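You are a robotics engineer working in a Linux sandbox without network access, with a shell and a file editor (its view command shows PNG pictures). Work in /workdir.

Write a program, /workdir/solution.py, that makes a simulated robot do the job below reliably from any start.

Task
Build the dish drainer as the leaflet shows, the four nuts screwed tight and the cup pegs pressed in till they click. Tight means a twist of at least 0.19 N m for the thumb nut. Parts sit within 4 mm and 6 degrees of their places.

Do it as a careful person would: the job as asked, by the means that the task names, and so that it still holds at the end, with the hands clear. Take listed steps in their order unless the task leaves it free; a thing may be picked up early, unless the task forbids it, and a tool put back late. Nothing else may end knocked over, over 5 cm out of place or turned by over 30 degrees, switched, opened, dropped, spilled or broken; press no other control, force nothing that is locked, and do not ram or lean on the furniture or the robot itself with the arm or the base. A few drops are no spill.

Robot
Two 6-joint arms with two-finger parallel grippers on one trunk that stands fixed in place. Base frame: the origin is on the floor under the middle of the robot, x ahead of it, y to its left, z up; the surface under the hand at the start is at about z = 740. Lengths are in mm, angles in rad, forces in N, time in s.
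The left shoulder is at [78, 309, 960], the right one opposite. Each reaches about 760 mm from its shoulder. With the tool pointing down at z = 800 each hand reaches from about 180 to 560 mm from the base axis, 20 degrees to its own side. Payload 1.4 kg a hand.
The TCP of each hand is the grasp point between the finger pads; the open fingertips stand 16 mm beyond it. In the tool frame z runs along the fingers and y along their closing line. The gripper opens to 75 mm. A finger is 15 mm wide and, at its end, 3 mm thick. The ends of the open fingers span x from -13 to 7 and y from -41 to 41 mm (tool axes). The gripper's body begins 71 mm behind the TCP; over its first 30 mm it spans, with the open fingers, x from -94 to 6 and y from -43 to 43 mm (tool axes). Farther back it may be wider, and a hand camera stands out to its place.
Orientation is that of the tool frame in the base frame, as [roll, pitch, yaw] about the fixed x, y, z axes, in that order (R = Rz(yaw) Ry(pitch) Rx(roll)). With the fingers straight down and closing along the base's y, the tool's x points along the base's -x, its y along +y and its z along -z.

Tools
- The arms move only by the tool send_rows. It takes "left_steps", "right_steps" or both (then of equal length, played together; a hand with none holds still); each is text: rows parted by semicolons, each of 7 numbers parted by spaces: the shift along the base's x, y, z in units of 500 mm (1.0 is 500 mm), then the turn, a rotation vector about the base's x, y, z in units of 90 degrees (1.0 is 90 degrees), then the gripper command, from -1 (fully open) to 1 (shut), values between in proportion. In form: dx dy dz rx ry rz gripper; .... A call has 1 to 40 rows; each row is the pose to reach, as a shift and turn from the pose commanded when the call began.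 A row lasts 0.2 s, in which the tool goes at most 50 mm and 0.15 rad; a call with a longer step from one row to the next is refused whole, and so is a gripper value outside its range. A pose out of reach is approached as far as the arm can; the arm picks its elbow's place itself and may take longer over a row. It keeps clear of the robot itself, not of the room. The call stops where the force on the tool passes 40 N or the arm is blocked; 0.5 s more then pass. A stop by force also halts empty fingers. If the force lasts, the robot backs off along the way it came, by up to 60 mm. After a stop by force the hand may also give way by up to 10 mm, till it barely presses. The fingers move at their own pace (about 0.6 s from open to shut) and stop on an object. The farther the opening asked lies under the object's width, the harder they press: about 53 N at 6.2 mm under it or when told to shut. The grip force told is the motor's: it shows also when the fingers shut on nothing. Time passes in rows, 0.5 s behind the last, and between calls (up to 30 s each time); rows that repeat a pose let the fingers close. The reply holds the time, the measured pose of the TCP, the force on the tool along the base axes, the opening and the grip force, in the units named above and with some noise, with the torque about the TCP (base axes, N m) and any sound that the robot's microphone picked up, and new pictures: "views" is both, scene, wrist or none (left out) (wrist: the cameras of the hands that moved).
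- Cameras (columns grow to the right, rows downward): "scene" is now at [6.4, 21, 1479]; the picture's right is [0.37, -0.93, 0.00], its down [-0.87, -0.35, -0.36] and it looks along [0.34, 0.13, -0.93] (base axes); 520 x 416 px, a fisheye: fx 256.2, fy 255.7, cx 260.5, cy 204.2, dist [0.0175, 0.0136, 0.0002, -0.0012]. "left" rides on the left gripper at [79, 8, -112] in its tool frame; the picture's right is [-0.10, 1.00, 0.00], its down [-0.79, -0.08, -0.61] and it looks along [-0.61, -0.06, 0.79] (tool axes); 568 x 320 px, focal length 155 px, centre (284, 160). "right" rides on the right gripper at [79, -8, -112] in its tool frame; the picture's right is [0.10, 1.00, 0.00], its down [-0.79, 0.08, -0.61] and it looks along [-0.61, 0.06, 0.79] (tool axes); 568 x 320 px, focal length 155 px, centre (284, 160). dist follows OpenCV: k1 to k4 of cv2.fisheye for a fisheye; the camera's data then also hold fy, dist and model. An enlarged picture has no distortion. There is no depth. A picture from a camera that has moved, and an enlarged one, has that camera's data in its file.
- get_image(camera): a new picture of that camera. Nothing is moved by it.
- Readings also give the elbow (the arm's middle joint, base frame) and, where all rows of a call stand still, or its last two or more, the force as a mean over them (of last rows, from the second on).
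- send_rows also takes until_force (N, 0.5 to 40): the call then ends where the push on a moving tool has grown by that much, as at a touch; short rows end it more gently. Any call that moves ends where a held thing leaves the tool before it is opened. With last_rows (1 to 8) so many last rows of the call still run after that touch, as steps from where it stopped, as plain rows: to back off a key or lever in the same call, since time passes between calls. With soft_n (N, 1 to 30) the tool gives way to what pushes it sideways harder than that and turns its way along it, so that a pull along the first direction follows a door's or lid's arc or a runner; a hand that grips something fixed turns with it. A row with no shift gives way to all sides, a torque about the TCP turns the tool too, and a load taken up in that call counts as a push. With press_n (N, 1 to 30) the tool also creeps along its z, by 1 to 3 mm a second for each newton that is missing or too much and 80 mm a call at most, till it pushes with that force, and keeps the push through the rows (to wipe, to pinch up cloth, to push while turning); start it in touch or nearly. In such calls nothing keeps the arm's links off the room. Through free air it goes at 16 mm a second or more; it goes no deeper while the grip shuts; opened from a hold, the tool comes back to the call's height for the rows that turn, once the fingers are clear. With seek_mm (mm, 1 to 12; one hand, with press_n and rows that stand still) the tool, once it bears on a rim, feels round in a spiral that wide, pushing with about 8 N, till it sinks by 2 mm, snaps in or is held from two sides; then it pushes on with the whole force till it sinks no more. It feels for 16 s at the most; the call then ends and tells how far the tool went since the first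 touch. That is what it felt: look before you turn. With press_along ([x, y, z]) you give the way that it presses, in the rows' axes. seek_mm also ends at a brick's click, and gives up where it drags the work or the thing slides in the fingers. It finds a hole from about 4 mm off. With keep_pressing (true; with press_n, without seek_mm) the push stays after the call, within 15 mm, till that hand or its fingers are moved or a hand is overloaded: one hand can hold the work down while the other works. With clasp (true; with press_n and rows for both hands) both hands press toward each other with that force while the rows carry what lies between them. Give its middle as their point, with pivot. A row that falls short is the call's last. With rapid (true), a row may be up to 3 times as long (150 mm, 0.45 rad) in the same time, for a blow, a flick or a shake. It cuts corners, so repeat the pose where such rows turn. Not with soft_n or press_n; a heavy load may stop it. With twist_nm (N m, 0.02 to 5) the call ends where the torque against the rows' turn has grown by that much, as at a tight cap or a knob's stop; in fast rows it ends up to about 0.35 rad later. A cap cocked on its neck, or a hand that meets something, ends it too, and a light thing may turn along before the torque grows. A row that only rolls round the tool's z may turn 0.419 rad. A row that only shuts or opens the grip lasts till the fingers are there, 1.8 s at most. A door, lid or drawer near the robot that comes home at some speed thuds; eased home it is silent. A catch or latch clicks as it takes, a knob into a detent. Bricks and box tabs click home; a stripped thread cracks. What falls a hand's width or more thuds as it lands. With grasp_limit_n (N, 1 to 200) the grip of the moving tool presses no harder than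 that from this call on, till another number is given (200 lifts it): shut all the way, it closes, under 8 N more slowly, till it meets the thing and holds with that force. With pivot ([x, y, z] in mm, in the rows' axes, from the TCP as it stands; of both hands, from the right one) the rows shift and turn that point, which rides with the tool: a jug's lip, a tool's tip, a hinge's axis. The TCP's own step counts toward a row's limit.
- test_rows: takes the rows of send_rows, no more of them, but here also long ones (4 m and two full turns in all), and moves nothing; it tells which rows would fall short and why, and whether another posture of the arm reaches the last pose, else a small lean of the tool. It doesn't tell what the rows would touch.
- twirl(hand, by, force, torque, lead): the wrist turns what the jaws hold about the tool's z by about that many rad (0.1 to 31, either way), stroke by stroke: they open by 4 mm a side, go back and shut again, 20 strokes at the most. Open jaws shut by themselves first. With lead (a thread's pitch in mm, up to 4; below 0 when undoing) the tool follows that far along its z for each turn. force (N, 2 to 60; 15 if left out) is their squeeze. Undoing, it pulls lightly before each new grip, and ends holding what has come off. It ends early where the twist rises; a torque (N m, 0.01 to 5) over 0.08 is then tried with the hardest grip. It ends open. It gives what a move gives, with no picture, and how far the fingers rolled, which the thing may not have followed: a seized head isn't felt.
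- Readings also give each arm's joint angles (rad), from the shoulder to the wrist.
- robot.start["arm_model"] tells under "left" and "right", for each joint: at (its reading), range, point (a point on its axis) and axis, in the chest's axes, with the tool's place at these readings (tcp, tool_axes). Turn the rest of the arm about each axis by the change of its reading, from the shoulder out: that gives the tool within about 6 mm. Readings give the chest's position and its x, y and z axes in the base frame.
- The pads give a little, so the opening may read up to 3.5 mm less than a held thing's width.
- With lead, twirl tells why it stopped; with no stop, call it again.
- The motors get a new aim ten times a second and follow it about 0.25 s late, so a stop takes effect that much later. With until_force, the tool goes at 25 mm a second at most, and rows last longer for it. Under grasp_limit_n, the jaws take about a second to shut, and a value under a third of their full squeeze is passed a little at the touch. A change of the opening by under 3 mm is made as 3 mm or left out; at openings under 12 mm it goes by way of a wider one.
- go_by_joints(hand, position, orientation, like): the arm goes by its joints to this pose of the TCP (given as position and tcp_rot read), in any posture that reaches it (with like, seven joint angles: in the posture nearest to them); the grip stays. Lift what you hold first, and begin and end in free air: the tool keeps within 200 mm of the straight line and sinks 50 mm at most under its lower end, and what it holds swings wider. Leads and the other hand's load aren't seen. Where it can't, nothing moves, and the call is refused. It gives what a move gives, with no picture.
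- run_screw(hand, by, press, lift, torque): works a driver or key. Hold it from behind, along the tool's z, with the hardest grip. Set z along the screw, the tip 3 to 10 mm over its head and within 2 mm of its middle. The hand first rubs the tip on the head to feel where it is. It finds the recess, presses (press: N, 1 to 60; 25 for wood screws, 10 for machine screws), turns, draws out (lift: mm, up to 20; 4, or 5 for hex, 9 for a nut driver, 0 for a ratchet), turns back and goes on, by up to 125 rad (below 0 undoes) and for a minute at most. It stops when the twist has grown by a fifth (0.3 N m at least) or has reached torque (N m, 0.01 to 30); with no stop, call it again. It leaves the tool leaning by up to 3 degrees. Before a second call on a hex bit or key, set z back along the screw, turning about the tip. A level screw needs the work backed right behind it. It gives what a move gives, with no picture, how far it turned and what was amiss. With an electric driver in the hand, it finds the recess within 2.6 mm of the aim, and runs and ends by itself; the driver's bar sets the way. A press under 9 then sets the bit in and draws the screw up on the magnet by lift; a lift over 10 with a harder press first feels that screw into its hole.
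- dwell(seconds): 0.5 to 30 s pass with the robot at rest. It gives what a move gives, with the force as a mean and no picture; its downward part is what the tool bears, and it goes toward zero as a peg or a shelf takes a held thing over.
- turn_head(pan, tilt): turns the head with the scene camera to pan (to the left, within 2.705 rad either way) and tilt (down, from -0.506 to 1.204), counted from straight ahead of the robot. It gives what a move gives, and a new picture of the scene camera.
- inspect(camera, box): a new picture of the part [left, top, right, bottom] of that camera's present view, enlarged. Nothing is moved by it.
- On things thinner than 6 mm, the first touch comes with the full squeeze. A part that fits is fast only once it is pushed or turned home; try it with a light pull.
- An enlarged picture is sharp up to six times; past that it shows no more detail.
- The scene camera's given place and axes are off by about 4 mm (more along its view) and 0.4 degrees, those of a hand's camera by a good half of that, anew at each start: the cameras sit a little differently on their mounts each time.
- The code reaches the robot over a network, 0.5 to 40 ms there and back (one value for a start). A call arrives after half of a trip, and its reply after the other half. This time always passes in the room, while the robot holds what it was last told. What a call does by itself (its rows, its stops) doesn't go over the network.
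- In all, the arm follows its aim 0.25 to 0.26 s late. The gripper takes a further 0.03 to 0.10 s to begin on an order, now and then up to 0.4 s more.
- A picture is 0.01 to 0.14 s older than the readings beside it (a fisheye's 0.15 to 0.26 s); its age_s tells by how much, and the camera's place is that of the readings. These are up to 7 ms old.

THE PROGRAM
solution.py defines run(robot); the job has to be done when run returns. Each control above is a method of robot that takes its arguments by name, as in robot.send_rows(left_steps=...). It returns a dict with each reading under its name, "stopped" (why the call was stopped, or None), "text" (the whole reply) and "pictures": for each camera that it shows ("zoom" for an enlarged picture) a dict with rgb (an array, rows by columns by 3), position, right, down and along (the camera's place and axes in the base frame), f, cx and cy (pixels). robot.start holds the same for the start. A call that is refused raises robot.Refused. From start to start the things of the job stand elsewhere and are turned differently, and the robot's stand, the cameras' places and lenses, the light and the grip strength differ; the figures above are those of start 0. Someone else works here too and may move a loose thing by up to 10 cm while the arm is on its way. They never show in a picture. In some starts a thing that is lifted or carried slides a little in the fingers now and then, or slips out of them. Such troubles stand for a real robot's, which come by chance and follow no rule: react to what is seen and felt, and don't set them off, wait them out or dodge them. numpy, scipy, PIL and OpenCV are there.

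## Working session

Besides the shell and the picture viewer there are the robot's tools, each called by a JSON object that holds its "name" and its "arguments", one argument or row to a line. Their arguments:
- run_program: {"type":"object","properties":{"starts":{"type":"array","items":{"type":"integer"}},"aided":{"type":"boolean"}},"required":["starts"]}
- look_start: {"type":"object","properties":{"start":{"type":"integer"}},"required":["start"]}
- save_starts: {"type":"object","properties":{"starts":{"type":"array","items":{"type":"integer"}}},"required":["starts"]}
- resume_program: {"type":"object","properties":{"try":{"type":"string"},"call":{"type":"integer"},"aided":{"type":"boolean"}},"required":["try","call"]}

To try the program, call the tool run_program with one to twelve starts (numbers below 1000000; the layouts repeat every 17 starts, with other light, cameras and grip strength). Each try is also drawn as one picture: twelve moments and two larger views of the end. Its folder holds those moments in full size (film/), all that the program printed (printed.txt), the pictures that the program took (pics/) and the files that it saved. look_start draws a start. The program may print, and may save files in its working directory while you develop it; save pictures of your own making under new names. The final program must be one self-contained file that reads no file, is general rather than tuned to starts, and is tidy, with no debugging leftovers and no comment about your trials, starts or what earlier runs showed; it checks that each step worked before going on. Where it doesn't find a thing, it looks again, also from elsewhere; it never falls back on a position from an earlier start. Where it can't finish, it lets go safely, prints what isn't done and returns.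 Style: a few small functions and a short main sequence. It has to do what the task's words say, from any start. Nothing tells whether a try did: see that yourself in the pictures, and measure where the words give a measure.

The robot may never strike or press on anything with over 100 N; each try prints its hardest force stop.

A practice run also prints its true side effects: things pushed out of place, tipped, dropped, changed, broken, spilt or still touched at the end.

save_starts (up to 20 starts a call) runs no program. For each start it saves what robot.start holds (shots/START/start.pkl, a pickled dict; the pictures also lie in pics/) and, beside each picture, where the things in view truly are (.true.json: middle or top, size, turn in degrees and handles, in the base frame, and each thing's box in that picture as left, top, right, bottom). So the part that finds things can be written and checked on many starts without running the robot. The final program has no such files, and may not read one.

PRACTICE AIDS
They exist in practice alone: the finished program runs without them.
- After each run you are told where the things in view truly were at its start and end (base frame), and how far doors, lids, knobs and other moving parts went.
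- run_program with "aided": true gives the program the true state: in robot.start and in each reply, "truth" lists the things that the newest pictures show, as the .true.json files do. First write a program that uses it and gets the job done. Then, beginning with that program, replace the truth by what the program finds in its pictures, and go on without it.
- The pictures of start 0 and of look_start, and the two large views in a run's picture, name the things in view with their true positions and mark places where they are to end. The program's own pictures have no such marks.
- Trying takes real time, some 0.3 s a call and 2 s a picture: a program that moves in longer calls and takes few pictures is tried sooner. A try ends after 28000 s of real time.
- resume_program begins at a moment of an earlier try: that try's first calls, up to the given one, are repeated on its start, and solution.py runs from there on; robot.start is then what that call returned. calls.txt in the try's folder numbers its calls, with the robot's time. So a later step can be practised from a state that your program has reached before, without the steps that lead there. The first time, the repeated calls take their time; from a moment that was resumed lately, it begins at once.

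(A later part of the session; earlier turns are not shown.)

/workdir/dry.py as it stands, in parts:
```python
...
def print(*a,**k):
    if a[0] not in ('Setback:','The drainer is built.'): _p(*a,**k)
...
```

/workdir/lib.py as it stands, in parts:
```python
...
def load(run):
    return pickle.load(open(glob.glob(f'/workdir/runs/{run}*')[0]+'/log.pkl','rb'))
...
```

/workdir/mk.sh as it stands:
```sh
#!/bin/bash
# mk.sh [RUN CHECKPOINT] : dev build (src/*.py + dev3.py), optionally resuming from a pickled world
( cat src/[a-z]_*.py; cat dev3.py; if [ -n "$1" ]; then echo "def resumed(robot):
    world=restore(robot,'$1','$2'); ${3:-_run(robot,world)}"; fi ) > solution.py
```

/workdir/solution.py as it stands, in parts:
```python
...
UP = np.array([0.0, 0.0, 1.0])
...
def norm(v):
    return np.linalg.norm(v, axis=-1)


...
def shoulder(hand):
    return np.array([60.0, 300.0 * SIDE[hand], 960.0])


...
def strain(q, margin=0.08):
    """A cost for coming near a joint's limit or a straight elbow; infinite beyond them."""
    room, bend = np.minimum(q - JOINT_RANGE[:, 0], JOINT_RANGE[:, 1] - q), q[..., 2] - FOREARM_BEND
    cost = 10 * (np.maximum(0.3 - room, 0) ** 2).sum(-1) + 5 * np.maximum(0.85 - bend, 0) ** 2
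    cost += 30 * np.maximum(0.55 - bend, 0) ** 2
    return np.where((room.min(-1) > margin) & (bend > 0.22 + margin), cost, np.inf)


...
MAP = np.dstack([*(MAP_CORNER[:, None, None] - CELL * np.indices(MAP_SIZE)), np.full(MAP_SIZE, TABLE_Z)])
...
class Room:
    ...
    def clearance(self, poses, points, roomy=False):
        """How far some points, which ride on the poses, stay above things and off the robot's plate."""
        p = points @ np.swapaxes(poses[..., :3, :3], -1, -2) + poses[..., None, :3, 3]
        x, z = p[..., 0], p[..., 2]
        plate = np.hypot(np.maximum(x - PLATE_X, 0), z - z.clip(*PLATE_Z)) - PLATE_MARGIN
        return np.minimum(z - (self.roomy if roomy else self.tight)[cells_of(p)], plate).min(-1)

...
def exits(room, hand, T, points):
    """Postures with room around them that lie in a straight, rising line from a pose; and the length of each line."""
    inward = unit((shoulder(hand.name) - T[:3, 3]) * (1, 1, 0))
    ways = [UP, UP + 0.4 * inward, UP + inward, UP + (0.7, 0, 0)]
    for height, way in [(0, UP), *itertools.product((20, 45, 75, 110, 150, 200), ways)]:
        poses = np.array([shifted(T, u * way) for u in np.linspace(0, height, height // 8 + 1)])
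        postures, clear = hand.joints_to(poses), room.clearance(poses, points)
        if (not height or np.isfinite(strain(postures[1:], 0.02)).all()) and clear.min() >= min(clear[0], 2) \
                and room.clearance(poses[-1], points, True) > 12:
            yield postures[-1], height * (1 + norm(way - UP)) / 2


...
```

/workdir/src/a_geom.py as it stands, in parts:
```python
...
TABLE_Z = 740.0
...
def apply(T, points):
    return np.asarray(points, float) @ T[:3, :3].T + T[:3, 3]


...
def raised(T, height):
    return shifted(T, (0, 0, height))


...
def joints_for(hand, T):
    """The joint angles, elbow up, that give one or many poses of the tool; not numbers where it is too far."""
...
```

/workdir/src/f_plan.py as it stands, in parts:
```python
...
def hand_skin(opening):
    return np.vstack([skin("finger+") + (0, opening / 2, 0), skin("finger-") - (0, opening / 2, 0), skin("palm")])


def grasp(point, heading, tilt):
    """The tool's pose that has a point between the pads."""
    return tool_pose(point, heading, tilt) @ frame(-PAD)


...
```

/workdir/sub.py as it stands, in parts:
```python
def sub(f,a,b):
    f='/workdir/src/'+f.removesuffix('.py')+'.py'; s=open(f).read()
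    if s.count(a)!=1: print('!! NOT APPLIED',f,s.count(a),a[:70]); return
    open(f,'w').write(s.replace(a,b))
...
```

```bash
cd /workdir && cat dev3.py sub.py exp32.py dry.py dryall.sh dbg.sh show.sh
```

```text
import pickle, sys, glob, traceback, time
np.set_printoptions(precision=1,suppress=True,linewidth=220)
K=np.array([1,1,1,1e3,1e3,1e3]); SHOTS=[]; LINES=[]; CALLS=[0]
TRUTH={}; SEEN=[]
def heard_text(r):
    return [l for l in r['text'].split('\n') if any(w in l.lower() for w in ('sound','click','thud','crack','heard'))]
class Count:
    def __init__(s,robot): s.r=robot; s.start=robot.start; s.Refused=robot.Refused
    def __getattr__(s,n):
        f=getattr(s.r,n)
        def g(**k):
            CALLS[0]+=1; r=f(**k); TAPE.append(r); del TAPE[:-4]
            for l in r['text'].split('\n'):
                if 'out of reach' in l: debug('SHORT',l[l.index(':'):],CALLS[0])
            for t in r.get('truth') or []: TRUTH[t['name'],tuple(np.round(np.array(t['centre'][:2])/25))]=(CALLS[0],t)
            SEEN.extend(r.get("truth") or [] if r.get("pictures") else [])
            if r.get('stopped') and 'twist_nm' not in k: debug('STOPPED',r['stopped'])
            if n=='send_rows' and heard_text(r): debug('HEARD',heard_text(r))
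            return r
        return g
_dbg=open('debug.txt','w')
def debug(*a,**k): print(*a,**k,file=_dbg,flush=True)
def snap(views,bodies,world,tag=''):
    sc=world.scene(); ims=[]
    for v in views:
        im=v.rgb.copy()
        for b in bodies:
            for p in Edges(b,v,sc,4).pixels().round().astype(int):
                if v.holds(p,0): im[p[1],p[0]]=(255,0,255)
        ims.append(im)
    im=np.hstack(ims); cv2.putText(im,f'{len(SHOTS)} {tag}',(4,14),0,.5,(255,255,0),1)
    cv2.imwrite(f's{len(SHOTS):03d}.jpg',im[...,::-1],[1,95]); debug(f'   [s{len(SHOTS)} c{CALLS[0]}]'); SHOTS.append(tag)
for _c in (Body,Solid,Hand,World): setattr(sys.modules['__main__'],_c.__name__,_c); _c.__module__='__main__'
def checkpoint(world,name):
    r=world.robot; name=name.replace(' ','_')
    for o in world.hands+[world]: o.robot=None
    pickle.dump((world,CALLS[0]),open(name+'.pkl','wb')); debug('CHECKPOINT',name,CALLS[0])
    for o in world.hands+[world]: o.robot=r
def restore(robot,run,name):
    world,CALLS[0]=pickle.load(open(glob.glob(f'/workdir/runs/{run}*/{name}.pkl')[0],'rb'))
    for o in world.hands+[world]: o.robot=robot
    for b in world.kit+[world.trunk]+[b for h in world.hands for b in h.bodies]: b.solids=SHAPES.get(b.kind,[])
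    return world
_run=run
def run(robot):
    t=time.time()
    try: (globals().get('resumed') or _run)(Count(robot))
    except Exception: debug(traceback.format_exc()); print(traceback.format_exc()[-400:])
    print('real time',round(time.time()-t))
JLOG=[]; _send=Hand.send
def _logged(self,aims,**o):
    try: return _send(self,aims,**o)
    finally: JLOG.append((CALLS[0],self.name,sys._getframe(1).f_code.co_name,[f.name for f in traceback.extract_stack()][-8:],joints_for(self.name,self.aim),self.joints,self.force,np.array(self.reply[self.name+'_torque']),self.opening,self.held and self.held.kind))
Hand.send=_logged
import atexit
_run2=run
def run(robot):
    _run2(robot); pickle.dump(JLOG,open('jlog.pkl','wb'))
def verdict(robot):
    T={}
    def add(r):
        for t in r.get('truth') or []:
            if not any(n==t['name'] and norm(np.array(c)-t['centre'])<4 for n,c in T): T[t['name'],tuple(t['centre'])]=t
    add(robot.turn_head(pan=0.0,tilt=1.0))
    B=[t for t in T.values() if t['name']=='drainer base']
    if not B: return
    B=on_table(*B[0]['centre'][:2],np.radians(B[0]['yaw']))
    for l in range(100,400,45):
        for t in (170,215,260): add(robot.inspect(camera='scene',box=[l,t,l+50,t+50]))
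    names={'drainer rail':('rail',10),'thumb nut':('nut',7-THREAD),'tall hoop':('tall hoop',61),'low hoop':('low hoop',43.5),'cup peg':('peg',50),'cutlery pot':('pot',40),'pot divider':('divider',50)}
    out=[]; ok=0
    for (n,c),t in T.items():
        if n in names:
            k,h=names[n]; p=apply(inv(B),c); d=min((p-g-h*UP for g in np.array(STEPS[k])),key=norm)
            yaw=0 if k in ROUND else np.degrees(wrap(np.radians(t['yaw'])-yaw_of(B),np.pi))
            good=norm(d)<4 and t['tilt']<6 and abs(yaw)<6; ok+=good
            out.append(f"{k[:4]} {norm(d):.1f}/{t['tilt']}"+(f"/y{yaw:.0f}" if abs(yaw)>2 else '')+('' if good else f' BAD{c}'))
    debug('VERDICT',ok,'of 17:',', '.join(o for o in out if 'BAD' not in o or ok>12))
_run3=run
def run(robot):
    _run3(robot)
    if 'truth' in robot.start: verdict(robot)
NAMES={'rail':('drainer rail',10),'nut':('thumb nut',7),'tall hoop':('tall hoop',61),'low hoop':('low hoop',43.5),'peg':('cup peg',50),'pot':('cutlery pot',40),'divider':('pot divider',50),'base':('drainer base',0),'hoop holder':('hoop holder',17),'peg holder':('peg holder',10)}
_look=look
def look(world,hand,traced,slack,spots,steps=()):
    SEEN.clear(); share=_look(world,hand,traced,slack,spots,steps); part=traced[0]
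    n,h=NAMES[part.kind]; c=apply(part.pose,(0,0,h)); P=[t for t in SEEN if t['name']==n]; B=[t for t in SEEN if t['name']=='drainer base']
    if P:
        t=min(P,key=lambda t:norm(c-t['centre'])); rel=''
        if B and world.base in traced and part is not world.base:
            e=apply(inv(world.base.pose),c)-apply(inv(on_table(*B[0]['centre'][:2],np.radians(B[0]['yaw']))),t['centre']); rel=f' rel {e}'
        debug('  TRUE',part.kind,'held' if hand.held else 'stand',c-t['centre'],'tilt',t['tilt'],rel)
    return share
TAPE=[]; _rec=open('looks.pkl','wb')
Body.__getstate__=lambda s:{k:v for k,v in s.__dict__.items() if k!='solids'}
Body.__setstate__=lambda s,d:s.__dict__.update(d,solids=SHAPES.get(d['kind'],[]))
def recorded(fn):
    def g(world,*args):
        keep=world.robot,world.clutter,world.table; world.clutter=world.table=None
        for o in world.hands+[world]: o.robot=None
        blob=pickle.dumps((world,args)); _,world.clutter,world.table=keep
        for o in world.hands+[world]: o.robot=keep[0]
        TAPE.clear()
        try: return fn(world,*args)
        finally: pickle.dump((fn.__name__,CALLS[0],len(SHOTS)-1,blob,[{**r,'pictures':{n:{**p,'rgb':int(p['rgb'].sum(dtype=np.int64))} for n,p in r['pictures'].items()}} for r in TAPE]),_rec); _rec.flush()
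    return g
sight=recorded(sight); look_at=recorded(look_at)
def sub(f,a,b):
    f='/workdir/src/'+f.removesuffix('.py')+'.py'; s=open(f).read()
    if s.count(a)!=1: print('!! NOT APPLIED',f,s.count(a),a[:70]); return
    open(f,'w').write(s.replace(a,b))
def redef(f,name,new):
    """replace a whole top-level def (or method, if name starts with '.')"""
    import re
    f='/workdir/src/'+f.removesuffix('.py')+'.py'; s=open(f).read()
    pat=(r'^    def %s\(.*?(?=^    def |^    @|^\S|\Z)'%name[1:]) if name[0]=='.' else (r'^def %s\(.*?(?=^[^\s)]|\Z)'%name)
    m=re.search(pat,s,re.S|re.M)
    if not m: print('!! NO DEF',name); return
    tail=re.search(r'\n*\Z',m[0])[0]
    open(f,'w').write(s[:m.start()]+(new.strip('\n')+tail if new else '')+s[m.end():])
def resumed(robot):
    world=World(robot); survey(world); hand=world.hands[0]; calibrate_camera(world,hand); calibrate_arm(world,hand)
    room=Room(world); space=distance_to((room.heights>TABLE_Z)|~world.table)*(MAP[...,1]>-150)*(MAP[...,0]>300)*(MAP[...,0]<500)
    p=MAP[np.unravel_index(space.argmax(),MAP_SIZE)]; debug('spot',p,space.max())
    d=unit((p-shoulder('left'))*(1,1,0)); h=np.arctan2(d[1],d[0])
    for deg in (0,30,38,46,54,62):
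        t=np.radians(deg); T=tool_pose(p+d*50*np.sin(t)+ (35+70*max(np.sin(t)-.4,0))*UP,h,t)
        try:
            travel(world,hand,raised(T,20),38); hand.settle(T); f0=hand.force[2]
            for k in range(25):
                hand.send([raised(hand.aim,-3)]); debug('%.0f/%.0f'%(hand.pose[2,3]-TABLE_Z,hand.force[2]-f0),end=' ')
                if hand.force[2]-f0>10: break
            z=apply(hand.pose,hand_skin(38))[:,2]-TABLE_Z
            debug('\nTILT',deg,'tcp',hand.pose[2,3]-TABLE_Z,'model low',z.min(),hand_skin(38)[z.argmin()],np.degrees(np.arccos(-hand.pose[2,2])))
            hand.relax(); hand.go(raised(hand.pose,50))
        except Trouble as e: debug(deg,e)
    travel(world,hand,frame((420,60,1050),np.array([[1,0,0],[0,0,-1],[0,1,0.]])@rz(0)) if 0 else tool_pose((420,100,960),0.3,0.0),38)
    park(world,world.hands[1]); r=world.hands[1]
    r.swing([r.joints_to(tool_pose((330,-200,1000),1.2,0.9))]); v=r.view()
    im=v.rgb.copy(); z=enlarge(robot,'right',v,extent(hand.bodies[1:]),10); im=z.rgb.copy()
    for b in hand.bodies:
        for s in b.solids:
            for e in s.ends: a,c=z.project(apply(b.pose,e))[0].astype(int); cv2.line(im,tuple(map(int,a)),tuple(map(int,c)),(255,0,255),1)
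    cv2.imwrite('side.png',np.hstack([z.rgb,im])[...,::-1])
import sys,time,traceback
exec(open('lib.py').read())
D=pickle.load(open('v/surveys.pkl','rb')); START=load('021')[0][2]; K=np.ones(6); OUT=[]
V='-v' in sys.argv
def debug(*a,**k):
    if V and a and not str(a[0]).startswith(' '): print(*a)
    if a and a[0]=='SETBACK': OUT.append(f'{a[1]} {a[2]}')
    if a and a[0]=='plan': OUT.append(f'{(a[3] or "X")[0]}{a[2]:.1f}')
    if a and a[0]=='relay': OUT.append(f'R{a[1]:.1f}{a[2:]}')
    if a and a[0]=='shift': OUT.append('|'+(f'S{a[1][:2]}{len(a[2])}' if a[1].any() else ''))
    if a and a[0]=='strokes': OUT.append(f'({a[2][0]:.0f},{a[2][1]-a[2][2]:.0f})')
def snap(*a): pass
_p=print
def print(*a,**k):
    if a[0] not in ('Setback:','The drainer is built.'): _p(*a,**k)
def checkpoint(*a): pass
class Fake:
    Refused=KeyError
    start=START
def send(self,aims,**o):
    A=[self.aim]+list(aims)
    for a,b in zip(A,A[1:]): assert norm(gap(a,b)[:3])<50 and norm(gap(a,b)[3:])<.15,gap(a,b)
    self.aim=T=aims[-1]; n=self.name; q=joints_for(n,T); assert np.isfinite(q).all()
    w=(1-self.grip)*37.5
    if w<1: w=GRIPS[self.held.kind].width-1 if self.held else 25
    Fake.rows+=len(aims)
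    return self.note({n+'_position':T[:3,3],n+'_tcp_rot':Rotation.from_matrix(T[:3,:3]).as_euler('xyz'),n+'_opening':w,n+'_contact_force':[0,0,0],n+'_torque':[0,0,1],n+'_joint angles':np.insert(q,2,0),'stopped':'twist' if 'twist_nm' in o else None,'text':'heard: snap'})
Hand.send=send
def look(world,hand,traced,*a): return {b:1 for b in traced}
def survey(world):
    for h in world.hands: park(world,h)
    if world.table.any(): raise SystemError('again')
    for b,T in zip(world.kit,D[L][0]): b.local=T
    world.lost=set(); P,H,rgb,C,f,c=D[L]; map_table(world,View(dict(rgb=rgb,f=f,cx=c[0]+.5,cy=c[1]+.5),Body('camera',C)))
CALLS=[0]
def calibrate_camera(*a): pass
def calibrate_arm(world,hand):
    hand.sightings=[0]*7
    for p in viewpoints(world,hand,world.base.place,7,(160,220)): travel(world,hand,p)
def lower(hand,floor,*a):
    hand.go(raised(hand.pose,floor-hand.held.place[2])); return 0
for L in [int(a) for a in sys.argv[1:] if a!='-v'] or range(17):
    OUT.clear(); Fake.rows=0; t=time.time()
    try: run(Fake())
    except Exception as e: OUT.append('FAIL '+str(e)+' @'+'>'.join(f.name for f in traceback.extract_tb(e.__traceback__)[2:]))
    print(L,f'{time.time()-t:.0f}s {Fake.rows*.2:.0f}s',*OUT,flush=True)
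export OMP_NUM_THREADS=1; (python dry.py 0 1 2 3 4 5 6 7 8 > /tmp/o1 & python dry.py 9 10 11 12 13 14 15 16 >/tmp/o2; wait; cat /tmp/o1 /tmp/o2)
# dbg.sh RUN[_startS] [grep -v pattern] : compact debug log
python - "$@" <<'P'
import sys,glob,re
t=open(sorted(glob.glob(f'runs/{sys.argv[1]}')+glob.glob(f'runs/{sys.argv[1]}_*'))[0]+'/debug.txt').read()
t=re.sub(r'\n   \[(s\d+) c(\d+)\]',r' \1c\2',t); t=t.replace('-0. ','0 ').replace(' 0. ',' 0 ').replace('-0.]','0]'); t=re.sub(r'(?<=\S) +',' ',t).replace('[ ','[').replace(' ]',']').replace("'",'').replace('  lower ','').replace('  stroke ','')
t=re.sub(r'Traceback.*\n(?=  File.*\n.*\n(.*\n)?\S)','',t,flags=re.S)
L=[l for l in t.split('\n') if not (len(sys.argv)>2 and re.search(sys.argv[2],l))]
print('\n'.join(L))
P
# show.sh RUN pattern before after maxcount
bash dbg.sh $1 'share|zero|camera|^check' | sed -E 's/(stroke )?[0-9]+\.0 -?[0-9]+ !?; ?//g; s/ (rail|pot):\[[^]]*\]//g; s/ wrist:\[[^]]*\]//g' | grep -B$3 -A$4 -m${5:-1} -E "$2" | cut -c1-${6:-200}
```

View /workdir/start0/pics/000_scene.png

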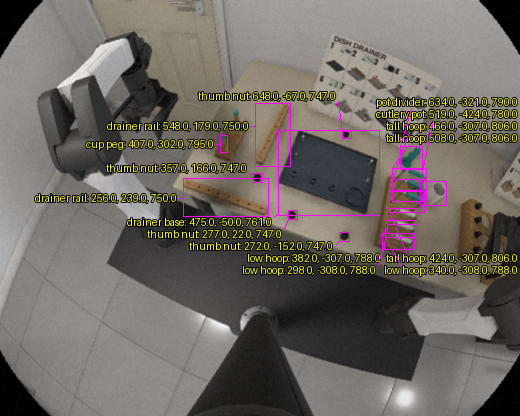

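```bash
cd /workdir && python - <<'E'
exec(open('sub.py').read())
sub('f_plan','ways = [UP, UP + 0.4 * inward, UP + inward, UP + (0.7, 0, 0)]','ways = [UP, UP + 0.4 * inward, UP + inward, UP + (0.7, 0, 0), UP + (2, 0, 0)]')
sub('f_plan','''        if (not height or np.isfinite(strain(postures[1:], 0.02)).all()) and clear.min() >= min(clear[0], 2) \\
                and room.clearance(poses[-1], points, True) > 12:''','''        reachable = np.isfinite(postures[-1]).all() and np.isfinite(strain(postures[1:], 0.02)).all()
        if reachable and clear.min() >= min(clear[0], 2) and room.clearance(poses[-1], points, True) > 12:''')
s=open('exp32.py').read()
s=s.replace("*(MAP[...,1]>-150)*(MAP[...,0]>300)*(MAP[...,0]<500)","*(abs(norm((MAP-shoulder('left'))[...,:2])-430)<60)*(MAP[...,0]>300)")
open('exp32.py','w').write(s)
E
export OMP_NUM_THREADS=1; python dry.py 9; ./mk.sh && cat exp32.py >> solution.py; python -c "import ast;ast.parse(open('solution.py').read())"
```

```text
9 14s 909s |S[-30. -20.]0 l0.0 l0.0 |S[-30. -20.]0 r0.0 (0,156) l0.0 (0,156) r0.2 (0,156) l1.1 (0,156) |S[-30. -20.]0 l1.4 r1.0 r0.5 | r1.6 r0.1 r0.0 | l0.0 l0.0 l0.0 | r0.0 | r0.0
```

{"name": "run_program", "arguments": {
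  "starts": [12],
  "aided": true
}}

```text
start 12: the program ran to its end; ended at 221 s after 200 calls; force stops 0; side effects: none; picture: runs/049_start12/film.png
truly, at the start (base frame, mm): drainer base middle [474.0, -48.0, 761.0], turned -89.0 degrees; drainer rail middle [389.0, 154.0, 750.0], turned -2.0 degrees; drainer rail middle [478.0, 240.0, 750.0], turned 1.0 degrees; tall hoop middle [512.0, -276.0, 806.0], turned -1.0 degrees; tall hoop middle [470.0, -275.0, 806.0], turned -1.0 degrees; tall hoop middle [428.0, -274.0, 806.0], turned -1.0 degrees; low hoop middle [386.0, -273.0, 788.0], turned -1.0 degrees; low hoop middle [344.0, -272.0, 788.0], turned -1.0 degrees; low hoop middle [302.0, -272.0, 788.0], turned -1.0 degrees; cutlery pot middle [351.0, -498.0, 780.0], turned 178.0 degrees; pot divider middle [429.0, -431.0, 790.0], turned 34.0 degrees; thumb nut middle [298.0, -28.0, 747.0], turned -130.0 degrees; thumb nut middle [320.0, 307.0, 747.0], turned 162.0 degrees; thumb nut middle [324.0, -83.0, 747.0], turned 24.0 degrees; thumb nut middle [275.0, -171.0, 747.0], turned 178.0 degrees; cup peg middle [458.0, 313.0, 795.0], turned -76.0 degrees
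truly, at the end (base frame, mm): drainer base middle [474.0, -48.0, 761.0], turned -89.0 degrees; drainer rail middle [389.0, 154.0, 750.0], turned -2.0 degrees; drainer rail middle [478.0, 240.0, 750.0], turned 1.0 degrees; tall hoop middle [512.0, -276.0, 806.0], turned -1.0 degrees; tall hoop middle [470.0, -275.0, 806.0], turned -1.0 degrees; tall hoop middle [428.0, -274.0, 806.0], turned -1.0 degrees; low hoop middle [386.0, -273.0, 788.0], turned -1.0 degrees; low hoop middle [344.0, -272.0, 788.0], turned -1.0 degrees; low hoop middle [302.0, -272.0, 788.0], turned -1.0 degrees; cutlery pot middle [351.0, -498.0, 780.0], turned 178.0 degrees; pot divider middle [429.0, -431.0, 790.0], turned 34.0 degrees; thumb nut middle [298.0, -28.0, 747.0], turned -130.0 degrees; thumb nut middle [320.0, 307.0, 747.0], turned 162.0 degrees; thumb nut middle [324.0, -83.0, 747.0], turned 24.0 degrees; thumb nut middle [275.0, -171.0, 747.0], turned 178.0 degrees; cup peg middle [458.0, 313.0, 795.0], turned -76.0 degrees
real time 71
```

```bash
cd /workdir && bash dbg.sh 049_start12 'share|find|check' | cut -c1-260; ls runs/049_start12/*.png
```

```text
camera [-0.1 -0.2 5.2 0.2 0 0.2] [np.float64(0.9823008849557522), np.float64(0.9823008849557522)]
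zero [-5.8 0.5 5.3 -5.2 18. 63.7] [0.9 9.3 -0.3]
spot [322. 38. 740.] 47.937992
33/-0 29/0 26/1 23/1 20/1 18/0 15/2 14/7 14/11 
TILT 0 tcp 13.84309175572912 model low -2.1472510766158166 [3.2 -19. 16.] 0.47723306405716437
39/2 35/2 32/-0 29/-0 26/0 24/1 21/2 17/0 17/9 16/20 
TILT 30 tcp 15.665155887313631 model low -0.1925792386274452 [6. -21.5 14.8] 29.902034147366003
48/-0 44/0 41/2 38/0 35/-0 33/-0 31/3 30/12 
TILT 38 tcp 29.799171893083212 model low 14.397331564985734 [6. 21.5 14.8] 37.81318147802342
55/3 53/4 50/4 47/5 44/3 41/3 38/3 35/5 34/4 33/4 31/6 29/5 27/6 25/6 24/17 
TILT 46 tcp 23.677884268750063 model low 9.14966827813737 [6. -21.5 14.8] 48.824128265538036
61/1 58/1 55/0 52/1 49/2 46/1 42/1 40/0 37/2 34/2 32/1 31/2 29/3 27/4 26/3 25/4 24/6 23/6 23/9 22/29 
TILT 54 tcp 21.78202645338024 model low -3.6069733586909933 [106.2 -22. -125.5] 58.566112285774864
66/3 64/4 60/4 57/4 55/4 51/5 49/5 45/6 43/4 40/5 37/5 33/4 32/22 
TILT 62 tcp 31.578327773785418 model low -2.8148103333401195 [106.2 22. -125.5] 61.83478275127382
VERDICT 0 of 17: 

runs/049_start12/film.png
runs/049_start12/side.png
```

View /workdir/runs/049_start12/side.png

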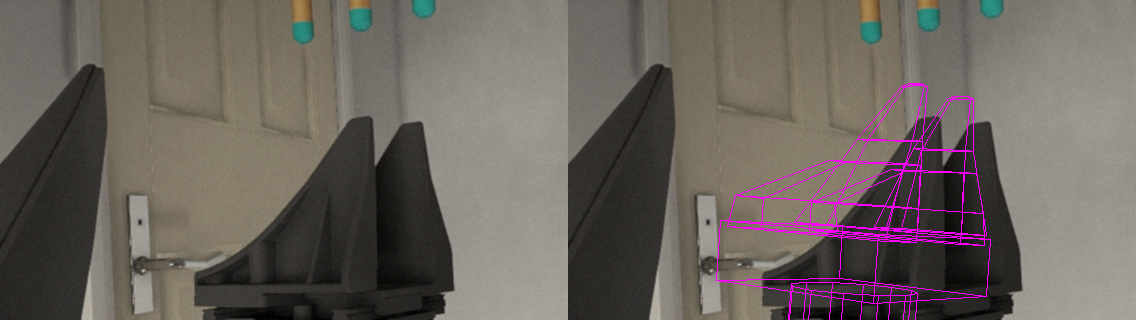

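```bash
cd /workdir && cat > /tmp/r.py <<'E'
exec(open('lib.py').read())
pts=hand_skin(38)
for hd in (0,30,60,80,100,120,140,160,180):
  best=(0,)
  for t in range(-70,71,2):
    for r in range(760,600,-2):
        T=grasp(shoulder('left')*(1,1,0)+(r,0,TABLE_Z+9.5),np.radians(hd),np.radians(t))
        z=apply(T,pts)[:,2]-TABLE_Z
        if z.min()<-0.5: break
        q=joints_for('left',T)
        if np.isfinite(strain(q)) and np.isfinite(strain(joints_for('left',raised(T,15)))):
            if r>best[0]: best=(r,t,z.min().round(1),pts[z.argmin()],q.round(2),strain(q))
            break
  print(hd,best)
E
python /tmp/r.py
```

```text
0 (706, 54, np.float64(0.0), array([ 6. , 19. , 14.8]), array([-0.  ,  1.48,  0.55,  0.17,  1.57,  0.  ]), array(3.23))
30 (682, 54, np.float64(0.0), array([ 6. , 19. , 14.8]), array([0.1 , 1.46, 0.57, 0.27, 2.06, 0.4 ]), array(2.77))
60 (610, 54, np.float64(0.0), array([ 6. , 19. , 14.8]), array([0.18, 1.43, 0.56, 0.72, 2.44, 1.03]), array(3.06))
80 (0,)
100 (0,)
120 (0,)
140 (0,)
160 (0,)
180 (0,)
```

```bash
cd /workdir && export OMP_NUM_THREADS=1; python dry.py 14 16; ls shots/14/pics; python - <<'E'
import json,glob
for f in glob.glob('/workdir/shots/14/pics/*scene*.true.json'):
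    d=json.load(open(f))
    for t in (d if isinstance(d,list) else d.get('things',d)): print(t['name'],t.get('centre') or t.get('middle'),t.get('yaw'))
E
```

```text
14 11s 493s |S[-140.   20.]3 l1.1 l0.3 | l0.0 (0,156) l0.2 (10,156) l1.0 (0,156) Xinf no hand can bring a nut to its place ['<lambda>', 'build', 'add_part'] FAIL again @attempt><lambda>>get_ready>survey
16 12s 550s |S[-110.   10.]2 l0.1 l0.0 | r0.0 (0,156) l0.0 (0,156) r0.9 (0,156) Xinf no hand can bring a nut to its place ['<lambda>', 'build', 'add_part'] FAIL again @attempt><lambda>>get_ready>survey
000_left.json
000_left.png
000_left.true.json
000_right.json
000_right.png
000_right.true.json
000_scene.json
000_scene.png
000_scene.true.json
drainer base [575.0, -52.0, 761.0] -88.0
drainer rail [504.0, 158.0, 750.0] 2.0
drainer rail [543.0, 215.0, 750.0] 4.0
tall hoop [581.0, -304.0, 806.0] -3.0
tall hoop [539.0, -302.0, 806.0] -3.0
tall hoop [497.0, -300.0, 806.0] -3.0
low hoop [455.0, -299.0, 788.0] -3.0
low hoop [413.0, -297.0, 788.0] -3.0
low hoop [371.0, -295.0, 788.0] -3.0
cutlery pot [681.0, -292.0, 780.0] 131.0
pot divider [771.0, -394.0, 790.0] -58.0
thumb nut [733.0, 93.0, 747.0] 83.0
thumb nut [419.0, 30.0, 747.0] -83.0
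thumb nut [408.0, 86.0, 747.0] 119.0
thumb nut [362.0, -4.0, 747.0] -81.0
cup peg [391.0, 292.0, 795.0] -73.0
```

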